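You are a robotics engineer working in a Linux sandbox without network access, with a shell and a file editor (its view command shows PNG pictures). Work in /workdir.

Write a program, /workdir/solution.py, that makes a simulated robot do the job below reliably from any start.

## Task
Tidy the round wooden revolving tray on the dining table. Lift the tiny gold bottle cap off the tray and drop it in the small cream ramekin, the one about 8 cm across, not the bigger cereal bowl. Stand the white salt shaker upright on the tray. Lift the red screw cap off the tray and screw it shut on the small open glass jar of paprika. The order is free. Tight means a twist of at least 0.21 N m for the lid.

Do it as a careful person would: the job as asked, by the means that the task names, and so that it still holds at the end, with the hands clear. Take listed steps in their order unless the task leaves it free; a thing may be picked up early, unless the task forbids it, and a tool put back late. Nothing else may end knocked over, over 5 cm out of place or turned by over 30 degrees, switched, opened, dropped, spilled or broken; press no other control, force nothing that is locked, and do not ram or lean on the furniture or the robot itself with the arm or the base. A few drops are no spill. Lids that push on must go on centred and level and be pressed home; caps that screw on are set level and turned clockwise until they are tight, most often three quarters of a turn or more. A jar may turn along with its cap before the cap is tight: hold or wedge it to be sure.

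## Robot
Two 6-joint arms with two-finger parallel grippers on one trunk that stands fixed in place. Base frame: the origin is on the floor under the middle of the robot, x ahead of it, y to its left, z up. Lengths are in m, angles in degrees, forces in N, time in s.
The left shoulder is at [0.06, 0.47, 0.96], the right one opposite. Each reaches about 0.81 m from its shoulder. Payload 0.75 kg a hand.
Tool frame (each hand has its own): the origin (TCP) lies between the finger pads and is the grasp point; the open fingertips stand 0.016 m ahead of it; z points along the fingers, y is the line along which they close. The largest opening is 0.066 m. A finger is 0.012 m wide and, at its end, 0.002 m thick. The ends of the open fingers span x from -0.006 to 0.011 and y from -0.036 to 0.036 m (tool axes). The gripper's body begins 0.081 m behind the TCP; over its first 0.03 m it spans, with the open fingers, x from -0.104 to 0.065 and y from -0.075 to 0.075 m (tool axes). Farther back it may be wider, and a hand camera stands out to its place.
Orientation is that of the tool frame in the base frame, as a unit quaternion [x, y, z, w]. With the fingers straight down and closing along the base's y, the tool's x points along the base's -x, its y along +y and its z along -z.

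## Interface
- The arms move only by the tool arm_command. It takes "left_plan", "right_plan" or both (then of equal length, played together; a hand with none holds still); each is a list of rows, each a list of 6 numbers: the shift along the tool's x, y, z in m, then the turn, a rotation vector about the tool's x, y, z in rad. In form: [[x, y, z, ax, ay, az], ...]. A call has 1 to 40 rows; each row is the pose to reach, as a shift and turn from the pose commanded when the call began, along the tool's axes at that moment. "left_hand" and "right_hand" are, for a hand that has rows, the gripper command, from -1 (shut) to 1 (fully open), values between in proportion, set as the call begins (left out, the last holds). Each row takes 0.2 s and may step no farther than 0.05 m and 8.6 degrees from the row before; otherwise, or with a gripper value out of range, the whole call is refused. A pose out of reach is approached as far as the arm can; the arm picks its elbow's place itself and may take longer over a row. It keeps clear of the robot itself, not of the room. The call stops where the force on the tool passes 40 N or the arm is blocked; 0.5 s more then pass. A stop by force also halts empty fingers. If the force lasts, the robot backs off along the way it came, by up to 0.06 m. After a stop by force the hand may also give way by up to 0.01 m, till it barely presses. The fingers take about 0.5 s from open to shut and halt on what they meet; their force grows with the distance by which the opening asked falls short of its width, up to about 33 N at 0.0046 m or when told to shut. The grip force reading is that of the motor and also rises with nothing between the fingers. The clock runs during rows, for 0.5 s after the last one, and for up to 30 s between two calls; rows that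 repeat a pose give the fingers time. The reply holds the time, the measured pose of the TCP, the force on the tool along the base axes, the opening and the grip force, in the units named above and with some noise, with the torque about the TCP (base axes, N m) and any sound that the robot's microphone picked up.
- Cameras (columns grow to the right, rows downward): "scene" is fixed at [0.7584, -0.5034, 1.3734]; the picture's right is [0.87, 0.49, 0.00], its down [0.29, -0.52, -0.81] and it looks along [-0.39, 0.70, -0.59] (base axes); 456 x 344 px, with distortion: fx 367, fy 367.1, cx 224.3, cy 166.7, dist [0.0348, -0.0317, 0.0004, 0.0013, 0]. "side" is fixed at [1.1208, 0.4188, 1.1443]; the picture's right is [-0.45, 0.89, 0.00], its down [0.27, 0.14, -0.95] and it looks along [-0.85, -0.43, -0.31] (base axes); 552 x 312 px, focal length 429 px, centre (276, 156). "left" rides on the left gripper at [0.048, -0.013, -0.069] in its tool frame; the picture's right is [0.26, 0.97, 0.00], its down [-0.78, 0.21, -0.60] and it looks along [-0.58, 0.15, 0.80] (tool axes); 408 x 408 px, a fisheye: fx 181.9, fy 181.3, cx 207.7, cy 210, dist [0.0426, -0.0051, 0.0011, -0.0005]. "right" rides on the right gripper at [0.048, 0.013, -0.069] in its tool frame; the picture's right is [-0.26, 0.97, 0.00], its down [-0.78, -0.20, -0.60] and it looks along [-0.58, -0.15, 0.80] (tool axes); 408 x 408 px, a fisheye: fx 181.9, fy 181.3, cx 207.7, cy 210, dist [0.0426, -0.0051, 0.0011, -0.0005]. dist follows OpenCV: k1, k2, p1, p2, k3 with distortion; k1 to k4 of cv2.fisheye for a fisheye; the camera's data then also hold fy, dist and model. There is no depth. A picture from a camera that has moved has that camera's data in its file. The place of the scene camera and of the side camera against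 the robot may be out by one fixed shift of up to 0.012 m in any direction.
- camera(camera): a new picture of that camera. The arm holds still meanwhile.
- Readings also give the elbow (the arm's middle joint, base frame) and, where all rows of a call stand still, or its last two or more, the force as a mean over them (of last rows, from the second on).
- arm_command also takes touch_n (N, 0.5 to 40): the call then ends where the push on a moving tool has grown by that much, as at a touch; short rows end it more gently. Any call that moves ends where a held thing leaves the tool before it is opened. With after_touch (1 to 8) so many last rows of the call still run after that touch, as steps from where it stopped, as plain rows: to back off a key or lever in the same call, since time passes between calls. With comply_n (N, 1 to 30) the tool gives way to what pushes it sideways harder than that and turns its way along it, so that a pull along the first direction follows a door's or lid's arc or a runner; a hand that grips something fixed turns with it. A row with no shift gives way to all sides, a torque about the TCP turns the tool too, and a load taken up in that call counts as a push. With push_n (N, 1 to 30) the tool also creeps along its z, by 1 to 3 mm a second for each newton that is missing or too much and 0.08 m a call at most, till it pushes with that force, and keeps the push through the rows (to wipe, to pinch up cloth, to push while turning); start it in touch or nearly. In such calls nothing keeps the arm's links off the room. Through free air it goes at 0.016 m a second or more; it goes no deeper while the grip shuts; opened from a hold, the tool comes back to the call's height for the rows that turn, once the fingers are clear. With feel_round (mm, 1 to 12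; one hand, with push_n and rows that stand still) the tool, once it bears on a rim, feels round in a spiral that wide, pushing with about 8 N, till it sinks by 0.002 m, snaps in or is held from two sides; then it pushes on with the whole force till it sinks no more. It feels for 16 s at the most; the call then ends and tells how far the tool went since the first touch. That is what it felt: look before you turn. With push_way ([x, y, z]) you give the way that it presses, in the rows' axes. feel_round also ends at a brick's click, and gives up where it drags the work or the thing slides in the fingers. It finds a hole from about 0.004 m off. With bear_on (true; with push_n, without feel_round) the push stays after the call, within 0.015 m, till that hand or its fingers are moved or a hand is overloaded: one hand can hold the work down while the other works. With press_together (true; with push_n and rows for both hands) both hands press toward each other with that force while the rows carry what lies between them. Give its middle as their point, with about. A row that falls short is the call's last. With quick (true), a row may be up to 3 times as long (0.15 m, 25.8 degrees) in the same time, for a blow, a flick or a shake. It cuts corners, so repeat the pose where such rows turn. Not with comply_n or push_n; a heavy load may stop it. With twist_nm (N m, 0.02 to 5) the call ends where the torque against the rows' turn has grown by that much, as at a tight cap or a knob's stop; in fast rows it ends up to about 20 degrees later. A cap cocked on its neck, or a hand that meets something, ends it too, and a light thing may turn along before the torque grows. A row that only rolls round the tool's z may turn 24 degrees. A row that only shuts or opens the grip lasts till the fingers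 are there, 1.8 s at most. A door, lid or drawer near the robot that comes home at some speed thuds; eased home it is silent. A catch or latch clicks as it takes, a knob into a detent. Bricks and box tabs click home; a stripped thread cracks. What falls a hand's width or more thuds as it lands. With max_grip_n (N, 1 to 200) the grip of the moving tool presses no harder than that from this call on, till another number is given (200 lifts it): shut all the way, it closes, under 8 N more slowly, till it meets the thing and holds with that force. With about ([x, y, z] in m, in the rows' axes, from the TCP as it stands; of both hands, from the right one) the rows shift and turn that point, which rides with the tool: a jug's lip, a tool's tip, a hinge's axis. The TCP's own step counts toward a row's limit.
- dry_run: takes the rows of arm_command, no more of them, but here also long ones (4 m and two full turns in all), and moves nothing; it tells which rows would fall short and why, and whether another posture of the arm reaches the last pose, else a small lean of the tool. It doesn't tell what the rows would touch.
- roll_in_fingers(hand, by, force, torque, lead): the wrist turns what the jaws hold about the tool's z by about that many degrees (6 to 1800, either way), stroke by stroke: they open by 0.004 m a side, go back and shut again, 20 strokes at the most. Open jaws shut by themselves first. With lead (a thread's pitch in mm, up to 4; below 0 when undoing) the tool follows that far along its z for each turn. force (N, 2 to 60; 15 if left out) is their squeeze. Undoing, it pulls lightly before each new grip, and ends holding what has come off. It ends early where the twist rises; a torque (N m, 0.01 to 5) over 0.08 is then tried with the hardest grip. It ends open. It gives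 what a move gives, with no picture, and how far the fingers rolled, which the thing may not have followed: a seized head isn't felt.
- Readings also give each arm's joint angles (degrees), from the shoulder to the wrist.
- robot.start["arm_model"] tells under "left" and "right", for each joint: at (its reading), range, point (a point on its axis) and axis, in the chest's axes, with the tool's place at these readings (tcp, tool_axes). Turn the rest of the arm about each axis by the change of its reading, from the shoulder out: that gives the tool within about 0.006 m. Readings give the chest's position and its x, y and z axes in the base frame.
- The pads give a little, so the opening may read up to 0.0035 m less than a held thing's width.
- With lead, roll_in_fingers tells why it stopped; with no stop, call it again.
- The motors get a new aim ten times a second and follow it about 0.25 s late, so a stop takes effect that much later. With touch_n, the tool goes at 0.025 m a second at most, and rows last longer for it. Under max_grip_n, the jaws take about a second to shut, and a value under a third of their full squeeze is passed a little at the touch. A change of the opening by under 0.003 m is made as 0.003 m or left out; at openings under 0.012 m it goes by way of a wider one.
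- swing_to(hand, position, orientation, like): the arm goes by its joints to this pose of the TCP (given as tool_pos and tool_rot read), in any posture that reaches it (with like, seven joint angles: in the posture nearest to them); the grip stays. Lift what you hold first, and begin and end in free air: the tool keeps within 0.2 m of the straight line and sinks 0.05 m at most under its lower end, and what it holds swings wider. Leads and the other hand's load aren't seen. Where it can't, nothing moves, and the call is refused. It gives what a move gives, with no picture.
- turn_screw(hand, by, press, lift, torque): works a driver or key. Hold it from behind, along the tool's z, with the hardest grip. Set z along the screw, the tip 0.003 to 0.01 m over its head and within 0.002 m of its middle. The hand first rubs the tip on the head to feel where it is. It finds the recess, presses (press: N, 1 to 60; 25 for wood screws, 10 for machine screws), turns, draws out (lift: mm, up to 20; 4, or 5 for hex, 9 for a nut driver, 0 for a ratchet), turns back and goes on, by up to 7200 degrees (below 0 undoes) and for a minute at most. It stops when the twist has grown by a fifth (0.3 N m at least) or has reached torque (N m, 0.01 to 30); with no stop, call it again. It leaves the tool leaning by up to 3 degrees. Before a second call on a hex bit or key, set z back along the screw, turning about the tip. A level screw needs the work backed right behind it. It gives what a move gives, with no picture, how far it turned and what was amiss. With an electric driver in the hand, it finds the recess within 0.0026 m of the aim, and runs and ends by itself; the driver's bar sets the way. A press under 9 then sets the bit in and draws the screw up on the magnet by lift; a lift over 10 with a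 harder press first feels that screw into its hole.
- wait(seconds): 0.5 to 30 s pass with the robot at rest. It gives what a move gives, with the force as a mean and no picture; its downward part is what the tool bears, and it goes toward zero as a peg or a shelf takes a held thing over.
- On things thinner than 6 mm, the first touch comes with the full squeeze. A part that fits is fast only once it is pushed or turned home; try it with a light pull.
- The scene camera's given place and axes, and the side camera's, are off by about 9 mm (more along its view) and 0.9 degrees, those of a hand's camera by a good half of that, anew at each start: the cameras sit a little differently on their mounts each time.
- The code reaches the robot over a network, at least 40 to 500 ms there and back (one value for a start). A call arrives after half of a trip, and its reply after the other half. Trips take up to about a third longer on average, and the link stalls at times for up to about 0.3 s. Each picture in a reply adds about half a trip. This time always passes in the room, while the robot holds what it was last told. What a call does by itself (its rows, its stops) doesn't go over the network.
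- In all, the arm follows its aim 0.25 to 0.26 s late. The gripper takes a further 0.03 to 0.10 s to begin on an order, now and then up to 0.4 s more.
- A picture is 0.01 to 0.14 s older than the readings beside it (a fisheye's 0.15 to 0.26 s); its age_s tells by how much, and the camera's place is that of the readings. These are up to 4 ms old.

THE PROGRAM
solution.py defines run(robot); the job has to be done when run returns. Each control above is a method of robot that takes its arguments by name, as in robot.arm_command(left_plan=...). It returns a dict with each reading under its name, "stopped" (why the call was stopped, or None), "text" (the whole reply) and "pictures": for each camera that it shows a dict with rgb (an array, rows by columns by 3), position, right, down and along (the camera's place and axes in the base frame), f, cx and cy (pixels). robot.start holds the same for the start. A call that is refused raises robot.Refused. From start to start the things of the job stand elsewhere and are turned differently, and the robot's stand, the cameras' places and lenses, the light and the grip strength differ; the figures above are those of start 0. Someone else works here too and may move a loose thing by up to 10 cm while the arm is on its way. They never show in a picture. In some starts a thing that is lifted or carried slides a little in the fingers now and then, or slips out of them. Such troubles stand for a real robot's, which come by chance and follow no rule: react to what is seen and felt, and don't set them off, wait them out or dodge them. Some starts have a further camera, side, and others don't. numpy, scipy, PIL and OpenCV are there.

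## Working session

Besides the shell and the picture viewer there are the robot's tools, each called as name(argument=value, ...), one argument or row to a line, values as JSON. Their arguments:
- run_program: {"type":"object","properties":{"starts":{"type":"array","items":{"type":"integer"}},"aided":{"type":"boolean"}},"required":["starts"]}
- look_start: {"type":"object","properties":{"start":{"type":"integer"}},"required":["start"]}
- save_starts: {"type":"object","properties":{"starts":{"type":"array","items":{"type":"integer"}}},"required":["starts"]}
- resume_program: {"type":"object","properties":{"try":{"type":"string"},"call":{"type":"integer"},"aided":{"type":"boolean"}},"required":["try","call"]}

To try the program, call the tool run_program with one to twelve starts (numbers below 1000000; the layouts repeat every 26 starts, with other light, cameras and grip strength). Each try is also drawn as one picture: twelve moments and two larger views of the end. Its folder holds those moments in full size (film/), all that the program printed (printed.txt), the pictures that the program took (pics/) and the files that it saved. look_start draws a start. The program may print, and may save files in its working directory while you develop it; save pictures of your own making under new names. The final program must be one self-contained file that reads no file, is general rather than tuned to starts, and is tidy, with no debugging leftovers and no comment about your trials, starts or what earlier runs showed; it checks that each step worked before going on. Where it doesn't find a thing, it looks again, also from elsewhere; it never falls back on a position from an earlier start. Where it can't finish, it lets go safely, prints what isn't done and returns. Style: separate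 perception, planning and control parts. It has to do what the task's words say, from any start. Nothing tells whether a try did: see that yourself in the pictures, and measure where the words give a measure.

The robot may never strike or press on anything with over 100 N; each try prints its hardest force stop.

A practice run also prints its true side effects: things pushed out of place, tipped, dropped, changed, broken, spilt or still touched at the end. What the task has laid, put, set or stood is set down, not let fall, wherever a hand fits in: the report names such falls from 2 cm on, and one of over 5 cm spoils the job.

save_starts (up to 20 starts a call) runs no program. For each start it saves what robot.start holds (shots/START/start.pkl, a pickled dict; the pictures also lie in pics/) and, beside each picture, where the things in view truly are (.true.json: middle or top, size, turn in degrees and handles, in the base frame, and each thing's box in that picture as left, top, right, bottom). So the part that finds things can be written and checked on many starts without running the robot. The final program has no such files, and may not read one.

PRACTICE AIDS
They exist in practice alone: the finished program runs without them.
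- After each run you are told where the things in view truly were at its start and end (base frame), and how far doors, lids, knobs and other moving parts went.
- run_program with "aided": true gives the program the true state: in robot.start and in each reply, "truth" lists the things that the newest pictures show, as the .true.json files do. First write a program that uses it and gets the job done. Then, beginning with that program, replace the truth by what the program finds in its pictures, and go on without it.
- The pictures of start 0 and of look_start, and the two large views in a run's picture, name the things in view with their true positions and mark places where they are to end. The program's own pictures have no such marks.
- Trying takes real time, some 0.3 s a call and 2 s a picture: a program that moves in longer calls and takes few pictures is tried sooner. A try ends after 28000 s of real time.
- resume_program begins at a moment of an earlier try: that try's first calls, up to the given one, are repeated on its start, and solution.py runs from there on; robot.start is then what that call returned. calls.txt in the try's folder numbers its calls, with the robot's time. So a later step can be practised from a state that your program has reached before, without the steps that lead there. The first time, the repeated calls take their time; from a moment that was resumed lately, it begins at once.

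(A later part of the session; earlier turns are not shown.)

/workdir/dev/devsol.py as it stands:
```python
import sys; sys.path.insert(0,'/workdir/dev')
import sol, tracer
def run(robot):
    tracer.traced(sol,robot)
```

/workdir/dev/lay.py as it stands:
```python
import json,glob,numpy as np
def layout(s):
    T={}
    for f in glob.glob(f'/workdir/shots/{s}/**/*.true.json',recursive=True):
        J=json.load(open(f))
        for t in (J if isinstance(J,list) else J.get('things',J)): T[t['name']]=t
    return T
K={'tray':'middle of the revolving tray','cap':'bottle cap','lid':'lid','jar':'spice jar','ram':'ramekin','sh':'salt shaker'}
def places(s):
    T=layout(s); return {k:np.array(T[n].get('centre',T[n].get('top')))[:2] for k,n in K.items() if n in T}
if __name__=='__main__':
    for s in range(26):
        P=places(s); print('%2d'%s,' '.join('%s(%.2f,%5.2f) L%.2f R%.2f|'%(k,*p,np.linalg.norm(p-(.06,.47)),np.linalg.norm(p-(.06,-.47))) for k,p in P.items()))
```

```bash
cd /workdir/dev; sed -n 1,345p src/g_job.py
```

```text
# ======================================================================================
# The job
# ======================================================================================

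class Handler:
    """Finding, taking and leaving things, each with its check."""

    def __init__(self, robot):
        self.rig, self.scene = Rig(robot), Scene()
        self.arms = list(self.rig.arms.values())
        self.misses = Counter()    # how many tries in a row to grip each thing have not worked out
        self.tray_turn = 0.0

    # ---- moving ----

    def other(self, arm):
        return next(other for other in self.arms if other is not arm)

    def travel(self, arm, goal):
        """Takes the hand to goal, over whatever stands in the way."""
        way = self.scene.route(arm, goal)
        summit = np.argmax(np.round([pose[2, 3] for pose in way], 4))
        if way[0][2, 3] > arm.pose[2, 3] + 0.003:
            arm.go(way[0])
        for leg in (way[:summit + 1], way[summit:]):    # the trailing arm must be up before it goes on
            if len(leg) > 1:
                arm.follow(thinned(leg, 0.02 if arm.load else 0.04))
        if abs(way[-1][2, 3] - goal[2, 3]) > 0.003:
            arm.go(goal)
        arm.check_load()

    def park(self, arm):
        home = survey_pose(arm, SURVEY[-1])
        if wrist_bends(arm, arm.pose)[0] < LEAST_BEND / 2 or arm.angles[4] < 0 or TRAY not in self.scene.places:
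            arm.go(within_reach(arm, raised(arm.pose, max(0.22 - arm.pose[2, 3], 0))))
            arm.swing(home)
        elif np.linalg.norm(between(arm.pose, home)[:3]) > 0.05:
            self.travel(arm, home)

    # ---- looking ----

    def survey_shots(self):
        """Moves the hands over the table; gives their pictures with the joint angles, as read."""
        stops = [(self.arms, stop) for stop in SURVEY]
        stops += [([arm], stop) for arm in self.arms for stop in SURVEY_ALONE + SURVEY[-1:]]
        shots = []
        for arms, stop in stops:
            self.rig.move({arm: arc(arm, arm.pose, survey_pose(arm, stop)) for arm in arms})
            if len(arms) > 1 or stop in SURVEY_ALONE:
                shots += [(arm.side, arm.angles, self.rig.picture(arm.side)) for arm in arms]
        return shots

    def placed(self, shots):
        for side, angles, view in shots:
            self.rig.arms[side].place_view(view, angles, self.rig.arms[side].gap)
        return [view for _, _, view in shots]

    def note(self, shape, views, middle=Scene.MIDDLE, half=Scene.HALF):
        """Notes where many pictures show a thing; tells whether they do."""
        place, score = self.scene.best_place(shape, views, middle, half, 0.002)
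        if score > 0.4 * from_afar(shape).convincing:
            self.scene.places[shape] = place
        return shape in self.scene.places

    def survey(self):
        """Calibrates the arms and cameras, and notes where everything stands."""
        for arm in self.arms:
            if arm.angles[2] < 30 * DEG:
                arm.swing(survey_pose(arm, SURVEY[0]))
        shots = self.survey_shots()
        if self.rig.calibration.fit(shots) < 300:
            raise Trouble("the hand cameras show too little to calibrate by")
        views = self.placed(shots)
        if not self.note(TRAY, views):
            raise Trouble("the tray is not to be seen")
        for shape in (LID, CAP):
            self.note(shape, views, self.scene.places[TRAY], (TRAY.edge[1],) * 2)
        for shape in (RAMEKIN, SHAKER, JAR):
            self.note(shape, views)
        grid = level_grid(Scene.MIDDLE, Scene.HALF, 0.005)
        inside = 0.005 * table_margin(views, grid, self.scene.places[TRAY]) > JAR.radius + 0.013
        self.scene.standing_room = grid[::2, ::2][inside[::2, ::2]]

    def spot(self, shape, view, reach=0.125):
        """Notes where one picture shows a thing, near where it was last seen; gives that place or None."""
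        expected = self.scene.last_seen(shape)
        form, place, score = self.scene.likeliest(shape, view, expected, reach)
        if place is None:
            return None
        unmoved = form in self.scene.places and apart(place, expected) < 0.012
        if score < form.convincing * (0.6 if unmoved else 1):
            return None
        self.scene.put(form, place)
        self.scene.ruled_out = []
        if form is not shape:
            raise Trouble(f"the {shape.name} has {'fallen over' if form is FALLEN_SHAKER else 'come upright'}")
        return place

    def look_round(self, shape):
        """Looks for a thing from several sides above where it was last seen; tells whether it is there."""
        place = self.scene.last_seen(shape)
        arm = min(self.arms, key=lambda arm: (arm.load is None, apart(arm.shoulder, place)))
        self.park(self.other(arm))
        left = spokes(heading(arm.shoulder, place) + np.pi / 2)
        for yaw, aside in ((0, 0), (70, 0), (-70, 0), (0, 0.09), (0, -0.09)):    # a lamp's gleam moves with the camera
            self.travel(arm, vantage(arm, place + aside * left, yaw * DEG))
            if self.spot(shape, arm.look(), 0.16) is not None:
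                return True
        return False

    def search(self, shape):
        """Finds a thing that is not where it was, first near by, then all over the table."""
        if self.scene.last_seen(shape) is not None and self.look_round(shape):
            return
        self.scene.places.pop(shape, None)
        if any(arm.load for arm in self.arms):
            raise Trouble(f"the {shape.name} is not where it was")
        for arm in self.arms:
            self.park(arm)
        views = self.placed(self.survey_shots())
        self.scene.ruled_out = []
        while len(self.scene.ruled_out) < 4 and self.note(shape, views):
            place = self.scene.places[shape]
            self.scene.lose(shape, place)
            if self.look_round(shape):
                return
            self.scene.ruled_out.append(place)
        for place in self.scene.fallen_hints(views) if shape.name == SHAKER.name else ():
            self.scene.lose(shape, place)
            if self.look_round(shape):
                return
        raise Trouble(f"the {shape.name} is not to be seen")

    def whereabouts(self, shape):
        if shape not in self.scene.places:
            self.search(shape)
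        return self.scene.places[shape]

    def stands(self, shape, place, within):
        """Whether a thing is seen standing at place."""
        return self.look_round(shape) and apart(self.scene.places[shape], place) < within

    # ---- taking ----

    def choose(self, plan, place):
        """The better of the choices that plan(arm, place) makes for the two arms."""
        return cheapest(plan(arm, place) for arm in self.arms)

    def approach(self, shape, plan):
        """Brings an open hand close to a thing, looking anew on the way; gives the choice that plan makes for it."""
        close, arm = BITES[shape].look, None    # an arm that has seen the thing in its place keeps the work if it can
        for looks in range(6):
            expected = self.whereabouts(shape)
            choice = arm and plan(arm, expected) or self.choose(plan, expected)
            if not choice:
                if not looks:
                    self.scene.lose(shape, expected)
                raise Trouble(f"no hand gets at the {shape.name}")
            height = close if arm else max(close, 0.09)
            self.park(self.other(choice.arm))
            self.travel(choice.arm, lookout(choice.arm, choice.pose, height))
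            view, towards = choice.arm.look(), self.scene.headings.get(shape, 0.0)
            disturbed = self.scene.ramekin_moved(view, expected)
            place = self.spot(shape, view)
            if place is None:
                self.search(shape)
            elif height == close and np.linalg.norm(place - expected) < 0.006 and not disturbed:
                turned = swivel(expected, (self.scene.headings.get(shape, 0.0) - towards) * UP)
                return choice._replace(pose=make_pose(place - expected) @ turned @ choice.pose)
            arm = choice.arm if place is not None and apart(place, expected) < 0.02 else None
        raise Trouble(f"the {shape.name} is not found twice in one place")

    def straddle_flat(self, arm, shape, pose, gap):
        """Sets the fingertips either side of a flat thing, just clear of the ground, which they first feel for."""
        expected = self.scene.places[shape]
        arm.grip(gap)
        arm.creep(raised(pose, height) for height in (0.018, 0.011))
        if not arm.lower_to_touch(pose, 0.016):
            raise Trouble(f"the fingertips met nothing beside the {shape.name}")
        error = lowest_tip(arm.pose) - expected[2]
        arm.go(raised(arm.pose, 0.016))
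        view = arm.look()
        if error > 0.01 or self.spot(shape, view, 0.007) is None:
            self.withdraw(arm, gap)
            raise Trouble(f"the {shape.name} is no longer between the fingers")
        self.rig.calibration.felt(arm.side, error)
        place = self.scene.places[shape] = pinpoint(shape, view, self.scene.places[shape])
        pose = make_pose(place - expected + (place[2] + 0.0013 - lowest_tip(pose)) * UP) @ pose
        arm.creep(raised(pose, height) for height in (0.009, 0.004))
        arm.lower_to(pose)

    def stays(self, shape, view):
        """Whether a close picture still shows a tall thing in its place; after a miss less will do."""
        place = self.scene.places[shape]
        if shape is CAPPED_JAR:
            return shows(shape, view, place)
        waists = level_grid(place + BITES[shape].height * UP, (0.005, 0.005), 0.001).reshape(-1, 3)
        axis, least = (UP, 0.47) if shape is SHAKER else (fallen_axis(self.scene.headings[shape]), 0.42)
        return shaker_fit(view, waists, axis)[0].max() > least - 0.03 * self.misses[shape]

    def straddle_tall(self, arm, shape, pose, gap):
        """Brings the fingers either side of a tall thing, as long as it is seen to stay there."""
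        if gap < FULL_GAP:
            arm.grip(gap)
        for distance in (0.06, 0.04, 0.02):
            arm.go(backed(arm, pose, distance))
            if not self.stays(shape, arm.look()):
                self.withdraw(arm, gap)
                raise Trouble(f"the {shape.name} is no longer before the fingers")
        arm.creep(backed(arm, pose, distance) for distance in (0.008, 0.0))

    def pick(self, shape, plan):
        """Grips a thing in the way that plan chooses for its place; gives that choice."""
        choice = self.approach(shape, plan)
        arm, pose = choice.arm, choice.pose
        self.misses[shape] += 1
        (self.straddle_flat if shape.height < 0.02 else self.straddle_tall)(arm, shape, pose, choice.gap)
        arm.grip(0)
        if not arm.holds(shape):
            self.withdraw(arm, choice.gap)
            raise Trouble(f"the fingers missed the {shape.name}")
        self.misses[shape] = 0
        place = self.scene.places.pop(shape)
        arm.load = Load(shape, place, stance(arm, pose)[3], wrist_bends(arm, pose),
                        arm.pose[2, 3] - place[2], inverse(arm.pose) @ make_pose(place))
        return choice

    def fetch(self, shape, plan, most_tilt):
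        """Grips a thing by plan(arm, place, most_tilt); if no hand can, the thing is first brought nearer."""
        def direct(arm, place):
            return plan(arm, place, most_tilt)

        def handover(arm, place):
            return self.scene.transfer(arm, shape, place, spots, most_tilt)

        if self.misses[shape] > 1 and self.tray_angle(self.whereabouts(shape)):
            self.turn_tray(self.tray_angle(self.scene.places[shape]))
        for _ in range(3):
            place = self.whereabouts(shape)
            if self.choose(direct, place):
                break
            free = self.scene.free_spots(self.arms, shape)[:30]
            spots = list(itertools.islice((spot for spot in free if self.choose(direct, spot)), 0, 12, 4))
            if self.choose(handover, place):
                choice = self.pick(shape, handover)
                self.set_down(choice.arm, choice.detail)
            elif self.tray_angle(place):
                self.turn_tray(self.tray_angle(place))
            elif shape is CAP:
                self.stroke_cap(CAP)
        return self.pick(shape, direct)

    # ---- leaving ----

    def withdraw(self, arm, gap=FULL_GAP):
        """Opens the hand and draws it back."""
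        arm.grip(gap)
        arm.load = None
        arm.go(backed(arm, arm.pose, 0.06))
        if gap < FULL_GAP:
            arm.grip(FULL_GAP)

    def land(self, arm, pose):
        """Lowers the held thing through pose until it stands or slides up between the fingers, and lets go of it."""
        shape, above = arm.load.shape, arm.pose
        stands = arm.lower_to_touch(pose, 0.02)
        place = carry(arm.pose, arm.load.foot[:3, 3])
        if not (stands or self.scene.ground(place) or apart(place, arm.load.origin) < 0.02):
            self.scene.standing_room = self.scene.standing_room[apart(self.scene.standing_room, place) > 0.08]
            arm.go(raised(above, 0.01))
            raise Trouble(f"the {shape.name} met nothing where the table top was thought to be")
        self.scene.put(shape, np.r_[place[:2], self.scene.ground(place)])
        arm.relax()
        self.withdraw(arm, max(BITES[shape].gap, arm.gap + 0.015))
        if not stands:
            self.scene.lose(shape, place)
            raise Trouble(f"the {shape.name} slid in the fingers as it was set down")

    def bring(self, arm, pose):
        """Carries the held thing to where it rests with the hand in pose, and leaves it there."""
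        self.travel(arm, raised(pose, 0.022))
        arm.go(raised(pose, 0.015))
        self.land(arm, pose)

    def set_down(self, arm, place):
        """Stands the held thing at place."""
        choice = self.scene.leave(arm, place)
        if not choice:
            raise Trouble(f"there is no room to set the {arm.load.shape.name} down")
        self.bring(arm, raised(choice.pose, place[2] + arm.load.hang - choice.pose[2, 3]))

    def let_go(self, jar_may_stay=False):
        """Frees both hands safely, the higher one first; what one still holds is put back where it stood."""
        for arm in sorted(self.arms, key=lambda arm: -arm.pose[2, 3]):
            load = arm.load
            if load and arm.holds(load.shape):
                over_table = (apart(self.scene.standing_room, arm.pose[:3, 3]) < 0.015).any()
                if load.shape is CAPPED_JAR and jar_may_stay and over_table:
                    self.land(arm, raised(arm.pose, -0.004))
                else:
                    self.set_down(arm, load.origin)
            elif load or arm.gap < FULL_GAP - 0.003:
                if load:
                    self.scene.lose(load.shape, arm.pose[:3, 3])
                arm.relax()
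                self.withdraw(arm, FULL_GAP if load else HOLD_GAP)
        for arm in sorted(self.arms, key=lambda arm: -arm.pose[2, 3]):
            self.park(arm)

    # ---- strokes with the shut fingertips ----

    def stroke(self, choice):
        """Lowers the shut fingertips through the pose onto something; with a light press, takes it along the detail."""
        arm, pose, way = choice.arm, choice.pose, choice.detail
        arm.grip(SHUT_GAP)
        arm.creep(raised(pose, height) for height in (0.02, 0.012))
        touches = arm.lower_to_touch(pose, 0.014)
        if touches:
            poses = [raised(step, arm.pose[2, 3] - pose[2, 3]) for step in way]
            arm.work([arm.pose], press=4)
            arm.work(poses, press=4)
        arm.go(raised(arm.pose, 0.05))
        arm.grip(FULL_GAP)
        if not touches:
            raise Trouble("the fingertips met nothing to press on")

    def stroke_cap(self, form):
        """Topples the bottle cap if it stands on edge, or else draws it out of a tight corner."""
        choice = self.approach(form, functools.partial(self.scene.cap_stroke, form))
        self.scene.lose(form, choice.detail[-1][:3, 3])
        self.stroke(choice)

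    def tray_angle(self, place):
        """How far to turn the tray to bring place nearer to a shoulder; 0 if that is of no use."""
        tray = self.scene.places[TRAY]
        shoulder = min((arm.shoulder for arm in self.arms), key=lambda shoulder: apart(shoulder, tray))
        angle = wrap(heading(tray, shoulder) - heading(tray, place))
        useful = place[2] > 0 and apart(place, tray) > 0.02 and abs(angle) > 25 * DEG and apart(place, shoulder) > 0.57
        return np.clip(angle, -90 * DEG, 90 * DEG) if useful else 0.0

    def turn_tray(self, angle):
        """Takes the tray round anticlockwise with a light press of the shut fingertips."""
        choice = cheapest(self.scene.tray_stroke(arm, angle) for arm in self.arms)
        if not choice:
            raise Trouble("no hand can turn the tray")
```

```bash
cd /workdir/dev; sed -n 345,680p src/g_job.py
```

```text
            raise Trouble("no hand can turn the tray")
        self.park(self.other(choice.arm))
        self.travel(choice.arm, raised(choice.pose, 0.04))
        self.stroke(choice)
        self.tray_turn += angle
        for shape, place in self.scene.places.items():
            if place[2] > 0:
                self.scene.places[shape] = carry(swivel(self.scene.places[TRAY], angle * UP), place)

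    def turn_tray_back(self):
        while abs(wrap(self.tray_turn)) > 5 * DEG:
            self.turn_tray(np.clip(-wrap(self.tray_turn), -90 * DEG, 90 * DEG))


class Job(Handler):
    """The three steps of the job."""

    # Where to aim, relative to the jar's mouth as seen, each time the red cap has landed on the rim.
    AIMS = np.vstack([np.zeros((2, 3)), 0.0018 * spokes(np.array([0, 180, 60, 240, 120, 300]) * DEG)])
    SEATED_LID = 0.0895         # the height of the red cap's foot over the neck, before it is turned
    THREAD_LEAD = 0.0046 / (2 * np.pi)
    LEAST_TURN = 150 * DEG      # a red cap that stops sooner is cocked
    SNUG, FIRM = 0.17, 0.3      # twists in N m, read at the wrist, whose friction adds up to 0.2
    TIGHT = 0.18                # the sum of what the twist has exceeded FIRM by, step after step

    def __init__(self, robot):
        super().__init__(robot)
        self.jar_home = None
        self.lid_origin = None
        self.lid_turn = 0.0
        self.lid_seated = self.lid_tight = self.cap_lifted = False

    # ---- the red cap ----

    def close_jar(self):
        if self.lid_seated and CAPPED_JAR not in self.scene.places:
            self.lid_seated = self.lid_tight
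            self.search(CAPPED_JAR)
            self.lid_seated = True
        if not self.lid_seated:
            self.seat_lid()
        if not self.lid_tight:
            holder = self.hold_jar()
            self.screw(self.other(holder), holder)
            self.let_go()

    def restore_jar(self):
        """Puts the jar back if it had to be moved."""
        if self.lid_seated:
            if apart(self.whereabouts(CAPPED_JAR), self.jar_home) > 0.015:
                self.shift_jar(self.jar_home)
            if not self.stands(CAPPED_JAR, self.jar_home, 0.03):
                self.search(CAPPED_JAR)
                raise Trouble("the jar does not stand in its place")

    def seat_lid(self):
        """Fetches the red cap and sets it level over the jar's neck."""
        self.whereabouts(JAR)
        arm = self.fetch(LID, self.scene.lid_transfer, 33).arm
        self.lid_origin = arm.load.origin
        for offset in self.AIMS:
            jar, seat = self.aim_at_mouth(arm)
            poses = hooking_poses(arm, make_pose(offset) @ seat, jar + offset + JAR.height * UP)
            self.travel(arm, raised(poses[0], 0.028))
            arm.creep(raised(poses[0], height) for height in (0.016, 0.009, 0.004))
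            arm.check_load()
            arm.lower_to(poses[0])
            for pose in poses[1:]:
                arm.work([pose])
            arm.lower_to_touch(poses[-1], 0.012)
            arm.check_load()
            if seat[2, 3] - arm.pose[2, 3] > 0.0065:
                self.scene.places[CAPPED_JAR] = self.scene.places.pop(JAR)
                self.jar_home = jar if self.jar_home is None else self.jar_home
                self.lid_turn, self.lid_seated = 0.0, True
                arm.relax()
                self.withdraw(arm)
                return
            arm.go(raised(seat, 0.025))
        raise Trouble("the red cap does not go over the jar's neck")

    def aim_at_mouth(self, arm):
        """Measures the jar and the held red cap in one picture; gives the jar's place and the pose with rim on rim."""
        for _ in range(6):
            expected = self.scene.places[JAR]
            seat = self.scene.leave(arm, expected + JAR.height * UP)
            overlook = self.scene.overlook(arm, expected, seat.pose) if seat else None
            if overlook is None:
                raise Trouble("the hand with the red cap does not get at the jar")
            self.travel(arm, overlook)
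            arm.settle(overlook, 0.002, tries=1)
            view = arm.look()
            if self.spot(JAR, view) is None:
                self.search(JAR)
                continue
            jar = jar_axis(view, self.scene.places[JAR])
            if jar is None or apart(jar, view.eye) > 0.004:
                continue
            lid = lid_from_above(view, arm.pose @ arm.load.foot)
            if lid is None:
                raise Trouble("the red cap has shifted in the fingers")
            self.scene.places[JAR] = jar
            foot = inverse(arm.pose) @ lid
            shift = jar + JAR.height * UP - (seat.pose @ foot)[:3, 3]
            hang = seat.pose[2, 3] + shift[2] - JAR.height
            if abs(hang - arm.load.hang) > 0.0025:    # else the height that was felt at the grip is the better one
                arm.load = arm.load._replace(hang=hang, foot=foot)
            shift[2] += arm.load.hang - hang
            return jar, make_pose(shift) @ seat.pose
        raise Trouble("the jar's mouth is not seen clearly")

    def shift_jar(self, goal):
        """Moves the jar to goal, gripped by its body and kept just above the table."""
        arm = self.pick(CAPPED_JAR, lambda arm, place: self.scene.shift(arm, place, goal)).arm
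        start, take = arm.load.origin, arm.pose
        way = self.scene.jar_way(start, goal)
        if way is None:
            raise Trouble("the jar's way is blocked")
        poses = [make_pose(point - start) @ take for point in way]
        arm.go(raised(take, 0.007))
        arm.follow([raised(pose, 0.007) for pose in poses[1:]])
        arm.check_load()
        self.land(arm, poses[-1])

    def hold_jar(self):
        """Has one hand take the jar from the side, where the other can get at it from above; gives that hand."""
        for patience in (12, 20, 30, 40, 60):
            station = self.scene.station(self.arms, patience)
            if not station:
                break
            if station.detail is not None:
                self.shift_jar(station.detail)
            elif self.flank_jar(station):
                station.arm.relax()
                station.arm.grip(0)
                if not station.arm.holds(CAPPED_JAR):
                    raise Trouble("the second hand missed the jar")
                return station.arm
        raise Trouble("there is no place where both hands get at the jar")

    def flank_jar(self, hold):
        """Brings a level hand's fingers either side of the jar, correcting by sight; tells whether it reaches."""
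        arm, jar = hold.arm, self.scene.places[CAPPED_JAR]
        self.park(self.other(arm))
        arm.swing(within_reach(arm, raised(backed(arm, hold.pose, 0.085), 0.11)))
        arm.grip(HOLD_GAP)
        for distance in (0.085, 0.05):
            arm.go(backed(arm, hold.pose, distance))
            shift = lid_from_beside(arm.look(), jar + self.SEATED_LID * UP)
            if shift is None:
                self.park(arm)
                self.search(CAPPED_JAR)
                return False
            self.rig.calibration.level_errors[arm.side] += shift
            hold = self.scene.hold(arm, jar)
            if not hold:
                self.park(arm)
                return False
        arm.creep(backed(arm, hold.pose, distance) for distance in (0.04, 0.022, 0.01, 0.0))
        return True

    def screw(self, arm, holder):
        """Turns the red cap on the held jar clockwise, stroke by stroke, until it is tight."""
        jar, snug, strain = self.scene.places[CAPPED_JAR], False, 0.0
        first, last = screwing_stroke(arm, jar, holder)
        self.travel(arm, within_reach(arm, raised(screwing_pose(arm, jar, first), 0.04)))
        arm.grip(SCREW_GAP)
        while self.lid_turn < 900 * DEG:
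            self.grip_lid_on_jar(arm, first)
            arm.roll(0, 0.004)
            while stance(arm, arm.pose)[4] > last + 8 * DEG:
                angle = (2.5 if strain else 6 if snug else 16) * DEG
                arm.roll(angle, angle * self.THREAD_LEAD)
                self.lid_turn += angle
                snug = arm.twist > self.SNUG
                strain += max(arm.twist - self.FIRM, 0)
                if strain > self.TIGHT:
                    if self.lid_turn < self.LEAST_TURN:
                        self.take_lid_off(arm, holder, first, last)
                        raise Trouble("the red cap sat cocked on the jar")
                    self.lid_tight = True
                    return
            self.let_lid_go(arm, first)
        self.lid_turn = self.LEAST_TURN
        raise Trouble("the red cap does not get tight")

    def grip_lid_on_jar(self, arm, yaw):
        grid, scores = score_places(CAPPED_JAR, [arm.look()], self.scene.places[CAPPED_JAR], (0.02, 0.02), 0.0005)
        if scores.max() < 0.6 * CAPPED_JAR.convincing:
            raise Trouble("the red cap is not seen on the held jar")
        jar = self.scene.places[CAPPED_JAR] = grid.reshape(-1, 3)[scores.argmax()]
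        pose = raised(screwing_pose(arm, jar, yaw), -np.clip(self.lid_turn * self.THREAD_LEAD, 0, 0.003))
        arm.creep(raised(pose, height) for height in (0.018, 0.008, 0.0))
        arm.grip(0)
        if not arm.holds(LID):
            raise Trouble("the fingers missed the red cap on the held jar")

    def let_lid_go(self, arm, yaw):
        """Opens the fingers, lifts them off the red cap and rolls the hand to yaw."""
        arm.relax()
        arm.grip(SCREW_GAP)
        arm.go(raised(arm.pose, 0.025))
        above = raised(screwing_pose(arm, self.scene.places[CAPPED_JAR], yaw), 0.035)
        arm.follow(arc(arm, arm.pose, within_reach(arm, above)))

    def take_lid_off(self, arm, holder, first, last):
        """Undoes what the red cap has been turned, lifts it off and frees the jar."""
        while True:
            angle = first - stance(arm, arm.pose)[4]
            arm.relax()
            arm.roll(-angle, -angle * self.THREAD_LEAD)
            self.lid_turn -= angle
            if self.lid_turn < -20 * DEG:
                break
            self.let_lid_go(arm, last)
            self.grip_lid_on_jar(arm, last)
        foot = self.scene.places[CAPPED_JAR] + self.SEATED_LID * UP
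        arm.load = Load.of(arm, arm.pose, LID, foot)._replace(origin=self.lid_origin)
        self.scene.places[JAR], self.lid_seated = self.scene.places.pop(CAPPED_JAR), False
        arm.go(within_reach(arm, raised(arm.pose, 0.04)))
        holder.relax()
        self.withdraw(holder, HOLD_GAP)
        self.park(holder)

    # ---- the bottle cap ----

    def drop_cap(self):
        self.whereabouts(RAMEKIN)
        if self.cap_lifted:
            if self.cap_in_ramekin():
                return
            if not self.look_round(CAP) and self.look_round(EDGEWISE_CAP):
                self.stroke_cap(EDGEWISE_CAP)
        drops = {arm: self.scene.drop(arm) for arm in self.arms}
        arm = self.fetch(CAP, lambda arm, place, most_tilt: drops[arm] and cheapest(
            self.scene.grip(arm, CAP, place, tilt) for tilt in tilts_to(most_tilt)), 42).arm
        self.cap_lifted = True
        for _ in range(5):
            expected, choice = self.scene.places[RAMEKIN], self.scene.drop(arm)
            if not choice:
                raise Trouble("the hand with the bottle cap does not get at the ramekin")
            self.travel(arm, lookout(arm, choice.pose, 0.06))
            place = self.spot(RAMEKIN, arm.look())
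            if place is None:
                self.search(RAMEKIN)
            elif apart(place, expected) < 0.012:
                break
        else:
            raise Trouble("the ramekin is not found twice in one place")
        pose = make_pose(place - expected) @ choice.pose
        arm.creep(raised(pose, height) for height in (0.03, 0.012, 0.0))
        arm.grip(BITES[CAP].gap)
        arm.load = None
        arm.go(raised(pose, 0.03))
        arm.grip(FULL_GAP)
        if not self.cap_in_ramekin():
            self.scene.lose(CAP, place)
            raise Trouble("the bottle cap is not in the ramekin")

    def cap_in_ramekin(self):
        """Looks into the ramekin with the nearer hand."""
        self.search(RAMEKIN)
        place = self.scene.places[RAMEKIN]
        arm = min(self.arms, key=lambda arm: apart(arm.pose[:3, 3], place))
        return cap_shows_in(arm.look(), place)

    # ---- the salt shaker ----

    def stand_shaker(self):
        self.look_round(TRAY)
        middle = self.scene.places[TRAY] + TRAY_FLOOR * UP

        def plan(arm, place, most_tilt):
            goals = [middle + offset * spokes(heading(middle, arm.shoulder)) for offset in (0, 0.025, 0.04, 0.05)]
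            return self.scene.transfer(arm, SHAKER, place, goals, most_tilt)

        if FALLEN_SHAKER in self.scene.places:
            self.right_shaker()
            if self.stands(SHAKER, middle, 0.055):
                return
        choice = self.fetch(SHAKER, plan, 72)
        self.set_down(choice.arm, choice.detail)
        if not self.stands(SHAKER, middle, 0.066):
            raise Trouble("the salt shaker does not stand on the tray")

    def right_shaker(self):
        """Stands the fallen salt shaker up on the tray, laying it there first if need be."""
        plan = functools.partial(self.scene.rescue, self.arms)
        for _ in range(5):
            self.search(FALLEN_SHAKER)
            place = self.scene.places[FALLEN_SHAKER]
            if self.tray_angle(place) and not self.choose(plan, place):
                self.turn_tray(self.tray_angle(place))
                continue
            choice = self.pick(FALLEN_SHAKER, plan)
            form, place, pose = choice.detail
            choice.arm.load = Load.of(choice.arm, pose, form, place)
            self.bring(choice.arm, pose)
            if form is SHAKER:
                return
        raise Trouble("no hand can stand the fallen salt shaker up")


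def free_hands(job):
    """Lets go of everything and parks the arms, in spite of trouble on the way."""
    for jar_may_stay in (True, False, True):
        with contextlib.suppress(Trouble):
            return job.let_go(jar_may_stay)


def attempt(job, step, undone):
    """Does a step, freeing the hands and trying again after trouble; tells whether it got done."""
    for _ in range(10):
        try:
            if any(arm.load for arm in job.arms):
                raise Trouble("a hand finds no way to set down what it holds")
            step()
            return True
        except Trouble as trouble:
            reason = trouble
        free_hands(job)
    print(f"Not done: {undone}, because {reason}.")
    return False


def run(robot):
    job = Job(robot)
    if attempt(job, job.survey, "nothing has been tidied"):
        attempt(job, job.close_jar, "the red cap is not screwed shut on the jar")
        attempt(job, job.restore_jar, "the jar is not back in its place")
        for step, undone in ((job.drop_cap, "the bottle cap is not in the ramekin"),
                             (job.stand_shaker, "the salt shaker does not stand on the tray")):
            attempt(job, step, undone)
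            attempt(job, job.turn_tray_back, "the tray is not turned back")
        free_hands(job)
```

```bash
cd /workdir; ls runs/054_start255/ runs/054_start255/pics | head -80; cat dev/tr.sh; cat dev/ds.py | head -80; cat runs/054_start255/printed.txt | cut -c1-220 | head -120
```

```text
runs/054_start255/:
calls.txt
film
film.png
log.pkl
pics
printed.txt
solution.py
trace.txt

runs/054_start255/pics:
000_left.json
000_left.png
000_right.json
000_right.png
000_scene.json
000_scene.png
000_side.json
000_side.png
005_left.json
005_left.png
006_right.json
006_right.png
008_left.json
008_left.png
009_right.json
009_right.png
012_left.json
012_left.png
013_right.json
013_right.png
015_left.json
015_left.png
016_right.json
016_right.png
019_left.json
019_left.png
020_right.json
020_right.png
022_left.json
022_left.png
023_right.json
023_right.png
026_left.json
026_left.png
027_right.json
027_right.png
029_left.json
029_left.png
030_right.json
030_right.png
033_left.json
033_left.png
034_right.json
034_right.png
036_left.json
036_left.png
039_left.json
039_left.png
043_right.json
043_right.png
045_right.json
045_right.png
051_left.json
051_left.png
055_left.json
055_left.png
067_left.json
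067_left.png
081_left.json
081_left.png
107_left.json
107_left.png
109_left.json
109_left.png
111_left.json
111_left.png
113_left.json
113_left.png
136_right.json
#!/bin/bash
# tr.sh run first last : the trace between two calls
awk -v a=$2 -v b=$3 '{ if (match($0,/\[[0-9]+ [0-9.]+s\]/)) n=substr($0,RSTART+1,RLENGTH)+0; if (n>=a && n<=b) print }' /workdir/runs/$1/trace.txt | grep -v "> park\|cam {" | sed -E "s/^ +//; s/ +/ /g; s/\[ /[/g; s/'(left|right)_hand'/h/" | cut -c1-${4:-130}
import pickle,glob,sys,numpy as np,cv2
sys.path.insert(0,'/workdir/dev')
from sol import *
np.set_printoptions(precision=2,suppress=True,linewidth=200)
def mk(d):
    v=View.__new__(View); v.__dict__.update(d); return v
def prep(v,gap=0.066):
    v.clear=np.ones(v.rgb.shape[:2],np.uint8); v.hide_hand(v.tool,gap,False)
def load(run):
    D=pickle.load(open(f'/workdir/runs/{run}/log.pkl','rb')); st=D['log'][0][2]
    chest=np.array(st['chest position']); cal=Calibration({s:Chain(st['arm_model'][s],chest) for s in SIDES}); cal.values=D['values']
    sv=[]
    for s,q,d in D['shots']:
        v=mk(dict(d)); v.pose=cal.camera_pose(s,q,v.pose); v.side=s; v.tool=cal.tool_pose(s,q); prep(v); sv.append(v)
    cu=[]
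    for n,s,p,d,t in D.get('views',[]):
        v=mk(d); v.side=s; v.tool=p; v.name=n; v.truth=t; prep(v); cu.append(v)
    return dict(cal=cal,survey=sv,close=cu,truth=D.get('truth0'),start=st,D=D)
RUNS=sorted(r.split('/')[-1] for r in glob.glob('/workdir/runs/018_*') if '.' not in r.split('/')[-1])
def logged_views(run,cal=None):
    """every hand picture of a run, with corrected pose, tool pose, gap and truth"""
    D=pickle.load(open(f'/workdir/runs/{run}/log.pkl','rb')); st=dict(D['log'][0][2]); chest=np.array(st['chest position'])
    cal=Calibration({s:Chain(st['arm_model'][s],chest) for s in SIDES}); cal.values=D['values']; out=[]; T={}
    for i,(n,kw,r) in enumerate(D['log']):
        st.update(r); x=dict(D.get('extra',[])).get(i,{})
        if 'level' in x: cal.level_errors=x['level']; cal.length_errors={s:x[s] for s in SIDES}
        for t in r.get('truth') or []: T[t['name']]=t
        if n=='camera' and kw['camera'] in SIDES:
            s=kw['camera']; ch=cal.chains[s]; q=ch.blend(make_pose(st[s+'_tool_pos'],Rotation.from_quat(st[s+'_tool_rot']).as_matrix()),np.array(st[s+'_joint angles'])[ch.index]*DEG)
            v=View(r['pictures'][s]); v.pose=cal.camera_pose(s,q,v.pose); v.tool=cal.tool_pose(s,q); v.gap=st[s+'_finger_gap']; v.hide_hand(v.tool,v.gap,v.gap<0.042); v.call=i; v.side=s; v.truth=dict(T); out.append(v)
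    return out
[118] T: there is no place where both hands get at the jar
[124] T: there is no place where both hands get at the jar
[124] T: there is no place where both hands get at the jar
[124] T: there is no place where both hands get at the jar
[124] T: there is no place where both hands get at the jar
[124] T: there is no place where both hands get at the jar
Not done: the red cap is not screwed shut on the jar, because there is no place where both hands get at the jar.
calls 221 pics 48 time 337
```

```bash
cd /workdir/dev; cat plantest.py; sed -n 1,200p build.sh; diff <(cat sol.py) devsol.py | head -200
```

```text
import sys,time; sys.path.insert(0,'/workdir/dev')
from ds import *
from lay import places
class Fake: Refused=Exception
def on_table(s,p,tray,m):
    if s in (1,3,6,13,16,19): return (p[...,0]>0.26+m)&(p[...,1]<0.125-m)
    return ((p-tray)@np.array([-0.707,-0.707,0])<0.195-m)
def job_for(s):
    r=Fake(); r.start=pickle.load(open(f'/workdir/shots/{s}/start.pkl','rb')); j=Job(r); P=places(s)
    for k,sh,z in (('tray',TRAY,0),('cap',CAP,TRAY_FLOOR),('lid',LID,TRAY_FLOOR),('jar',JAR,0),('ram',RAMEKIN,0),('sh',SHAKER,0)): j.scene.places[sh]=np.r_[P[k],z]
    for a in j.arms: a.eye=np.array([0.048,-0.013 if a.side=='left' else 0.013,-0.069])
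    g=level_grid(Scene.MIDDLE,Scene.HALF,0.01).reshape(-1,3); j.scene.standing_room=g[on_table(s%26,g,j.scene.places[TRAY],0.033)]
    return j
def d(c):
    if not c: return 'NONE'
    s=stance(c.arm,c.pose); return '%s t%2.0f y%4.0f c%2.0f'%(c.arm.side[0],s[3]/DEG,s[4]/DEG,c.cost)
class Held:
    def __init__(s,c): s.pose=c.pose; s.side=c.arm.side; s.gap=0.041
if __name__=='__main__':
  for s in map(int,sys.argv[2:]) if sys.argv[2:] else range(26):
    t=time.time(); j=job_for(s); S=j.scene; jar=S.places[JAR]; o=[]
    if 'l' in sys.argv[1]:
        c=cheapest(S.lid_transfer(a,S.places[LID],39) for a in j.arms); o.append('lid '+d(c))
        a=c.arm; seat=S.grip(a,LID,jar+JAR.height*UP,stance(a,c.pose)[3]); o.append('seat '+d(seat)); ov=S.overlook(a,jar,seat.pose); o.append('ov %s'%(None if ov is None else round(np.linalg.norm(between(ov,seat.pose)[3:])/DEG)))
    del S.places[LID]; del S.places[JAR]; S.places[CAPPED_JAR]=jar
    if 'j' in sys.argv[1]:
        c=S.station(j.arms,12); o.append('hold '+d(c)); spot=jar if c.detail is None else c.detail
        o.append('room %2.0f'%(1000*S.room(c.arm,[c.pose],HOLD_GAP,CAPPED_JAR)[0])+' q2 %.1f sp%2.0f'%(c.arm.posture_for(c.pose)[1]/DEG,1000*spare_reach(c.arm,c.pose)))
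        o.append('stroke %4.0f %4.0f'%tuple(np.array(screwing_stroke(j.other(c.arm),spot,Held(c)))/DEG))
        if c.detail is not None: o.append('(%.2f %.2f) %3.0fmm '%(*spot[:2],1000*apart(spot,jar))+d(cheapest(S.shift(a,jar,spot) for a in j.arms)))
    if 'c' in sys.argv[1]:
        dr={a:S.drop(a) for a in j.arms}; c=cheapest(S.grip(a,CAP,S.places[CAP],t) for a in j.arms if dr[a] for t in tilts_to(42)); o.append('cap '+d(c)); x=dr[c.arm] if c else cheapest(dr.values()); o.append('drop '+d(x)+' z%.0f'%(1000*carry(x.pose,0.013*UP)[2]))
    del S.places[CAP]
    if 's' in sys.argv[1]:
        mid=S.places[TRAY]+TRAY_FLOOR*UP
        c=cheapest(S.transfer(a,SHAKER,S.places[SHAKER],[mid+off*spokes(heading(mid,a.shoulder)) for off in (0,.025,.04,.05)],72) for a in j.arms); o.append('sh '+d(c)+(' o%.0f'%(1000*apart(c.detail,mid)) if c else ''))
    print('%2d'%s,'|'.join(o),'%.0fs'%(time.time()-t))
#!/bin/bash
cd /workdir/dev; cat src/*.py > sol.py; python3 -c "import sol"
1,2265c1,2
< """Tidy the revolving tray: bottle cap into the ramekin, red cap onto the jar, salt shaker onto the tray.
< 
< Lengths are in metres and angles in radians. Poses are 4 x 4 matrices in the table frame: the
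< robot's base frame, raised so that the table top is z = 0.
< """
< import contextlib
< import functools
< import itertools
< from collections import Counter
< from typing import Callable, NamedTuple
< 
< import cv2
< import numpy as np
< from scipy.spatial.transform import Rotation
< 
< SIDES = ("left", "right")
< UP = np.array([0.0, 0.0, 1.0])
< DEG = np.pi / 180
< 
< 
< class Trouble(Exception):
<     """A step could not be done."""
< 
< 
< class ForceStop(Trouble):
<     """The robot stopped a move because of the force that it read."""
< 
< 
< # ======================================================================================
< # Geometry
< # ======================================================================================
< 
< def ramp(value, nothing, full):
<     return np.clip((value - nothing) / (full - nothing), 0, 1)
< 
< 
< def unit(v):
<     return v / np.maximum(np.linalg.norm(v, axis=-1, keepdims=True), 1e-12)
< 
< 
< def wrap(angle):
<     return (angle + np.pi) % (2 * np.pi) - np.pi
< 
< 
< def turn(rotvec):
<     return cv2.Rodrigues(np.asarray(rotvec, float))[0]
< 
< 
< def rotvec_of(matrix):
<     return Rotation.from_matrix(matrix).as_rotvec()
< 
< 
< def make_pose(position, rotation=np.eye(3)):
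<     pose = np.eye(4)
<     pose[:3, :3], pose[:3, 3] = rotation, position
<     return pose
< 
< 
< def inverse(pose):
<     return make_pose(-pose[:3, :3].T @ pose[:3, 3], pose[:3, :3].T)
< 
< 
< def carry(pose, points):
<     return np.asarray(points, float) @ pose[:3, :3].T + pose[:3, 3]
< 
< 
< def raised(pose, height):
<     return make_pose(height * UP) @ pose
< 
< 
< def apart(first, second):
<     """The distance between points as seen from above."""
<     return np.linalg.norm(np.asarray(first)[..., :2] - np.asarray(second)[..., :2], axis=-1)
< 
< 
< def heading(origin, point):
<     """The direction from origin to point as seen from above."""
<     return np.arctan2(point[1] - origin[1], point[0] - origin[0])
< 
< 
< def spokes(angles):
<     return np.stack([np.cos(angles), np.sin(angles), np.zeros_like(angles)], -1)
< 
< 
< def circle(middle, radius):
<     """Points on a level circle."""
<     return middle + radius * spokes(np.linspace(0, 2 * np.pi, 12 + int(radius * 800), endpoint=False))
< 
< 
< def swivel(pivot, rotvec):
<     """The motion that turns by rotvec about the point pivot."""
<     rotation = turn(rotvec)
<     return make_pose(pivot - rotation @ pivot, rotation)
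< 
< 
< def between(start, end):
<     """The shift and rotation vector, along the table frame's axes, from one pose to another."""
<     return np.r_[end[:3, 3] - start[:3, 3], rotvec_of(end[:3, :3] @ start[:3, :3].T)]
< 
< 
< def nudged(pose, step):
<     return make_pose(pose[:3, 3] + step[:3], turn(step[3:]) @ pose[:3, :3])
< 
< 
< def from_axes(axes):
<     """The rotation nearest to three rounded axes."""
<     u, _, vt = np.linalg.svd(np.array(axes, float).T)
<     return u @ vt
< 
< 
< class Chain:
<     """The kinematics of one arm, in the base frame."""
< 
<     def __init__(self, model, chest):
<         real = [i for i, axis in enumerate(model["axis"]) if any(axis)]
<         self.index = real
<         self.rest = np.array(model["at"])[real] * DEG
<         self.points = np.array(model["point"])[real] + chest
<         self.axes = unit(np.array(model["axis"])[real])
<         self.tool = make_pose(np.array(model["tcp"]) + chest, from_axes(model["tool_axes"]))
<         self.shoulder = self.points[1]
<         self.hand_length = np.linalg.norm(self.tool[:3, 3] - self.points[4])
<         self.upper_arm, self.forearm = np.linalg.norm(np.diff(self.points[[1, 2, 4]], axis=0), axis=1)
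<         elbow = self.points[2] - self.shoulder
<         slope = np.arctan2(elbow[2], elbow @ np.cross(self.axes[1], UP))
<         self.least_slope = slope + self.rest[1] - model["range"][real[1]][1] * DEG    # of the upper arm
< 
<     def forward(self, angles):
<         """The tool's pose, the joints' places and the joints' axes."""
<         motion, points, axes = np.eye(4), [], []
<         for point, axis, angle in zip(self.points, self.axes, angles - self.rest):
<             points.append(carry(motion, point))
<             axes.append(motion[:3, :3] @ axis)
<             motion = motion @ swivel(point, axis * angle)
<         return motion @ self.tool, np.array(points), np.array(axes)
< 
<     def slopes(self, angles):
<         """The tool's pose, and how it shifts and turns with each joint."""
<         tool, points, axes = self.forward(angles)
<         return tool, np.vstack([np.cross(axes, tool[:3, 3] - points).T, axes.T])
< 
<     def solve(self, pose, angles):
<         """The joint angles near the given ones that bring the tool to pose."""
<         for _ in range(40):
<             tool, slopes = self.slopes(angles)
<             error = between(tool, pose)
<             if np.abs(error).max() < 1e-5:
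<                 break
<             step = np.linalg.solve(slopes.T @ slopes + 1e-5 * np.eye(6), slopes.T @ error)
<             angles = angles + step / max(1.0, np.abs(step).max() / 0.3)
<         return angles
< 
<     def blend(self, pose, angles):
<         """The joint angles that best agree with a rounded reading of the pose and of the angles."""
<         tool, slopes = self.slopes(angles)
<         weight = np.repeat([1 / 0.0001, 1 / (0.07 * DEG)], 3) ** 2
<         normal = slopes.T @ (slopes * weight[:, None]) + np.eye(6) / (0.035 * DEG) ** 2
<         return angles + np.linalg.solve(normal, slopes.T @ (weight * between(tool, pose)))
< 
< 
< # ======================================================================================
< # Perception: cameras and calibration
< # ======================================================================================
< 
< class View:
<     """A picture with its camera's lens and place."""
< 
<     FINGER_TIP = np.array([(x, y, 0.018) for x in (-0.004, 0.005) for y in (-0.002, 0.005)])
<     FINGER_ROOT = np.array([(x, y, -0.055) for x in (-0.026, 0.025) for y in (-0.001, 0.04)])
< 
<     def __init__(self, picture):
<         self.rgb = np.ascontiguousarray(picture["rgb"])
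<         self.pose = make_pose(picture["position"], from_axes([picture[k] for k in ("right", "down", "along")]))
<         self.focal = np.array([picture["f"], picture.get("fy", picture["f"])], float)
<         self.centre = np.array([picture["cx"], picture["cy"]], float)
<         self.fisheye = picture.get("model") == "fisheye"
<         self.dist = np.array(picture.get("dist", np.zeros(5)), float)
<         self.clear = np.ones(self.rgb.shape[:2], np.uint8)    # 1 where the hand hides nothing
< 
<     @property
<     def eye(self):
<         return self.pose[:3, 3]
< 
<     def _bend(self, angle):
<         return 1 + sum(k * angle ** (2 * i + 2) for i, k in enumerate(self.dist))
< 
<     def project(self, points):
<         local = (np.asarray(points, float) - self.eye) @ self.pose[:3, :3]
<         if self.fisheye:
<             radius = np.hypot(local[..., 0], local[..., 1]) + 1e-12
<             angle = np.minimum(np.arctan2(radius, local[..., 2]), 1.6)
<             flat = local[..., :2] * (angle * self._bend(angle) / radius)[..., None]
<         else:
<             k1, k2, p1, p2, k3 = self.dist
<             x, y = np.moveaxis(np.clip(local[..., :2] / np.maximum(local[..., 2:], 1e-6), -1.2, 1.2), -1, 0)
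<             r2 = x * x + y * y
<             gain = 1 + r2 * (k1 + r2 * (k2 + r2 * k3))
<             flat = np.stack([x * gain + 2 * p1 * x * y + p2 * (r2 + 2 * x * x),
<                              y * gain + p1 * (r2 + 2 * y * y) + 2 * p2 * x * y], -1)
```

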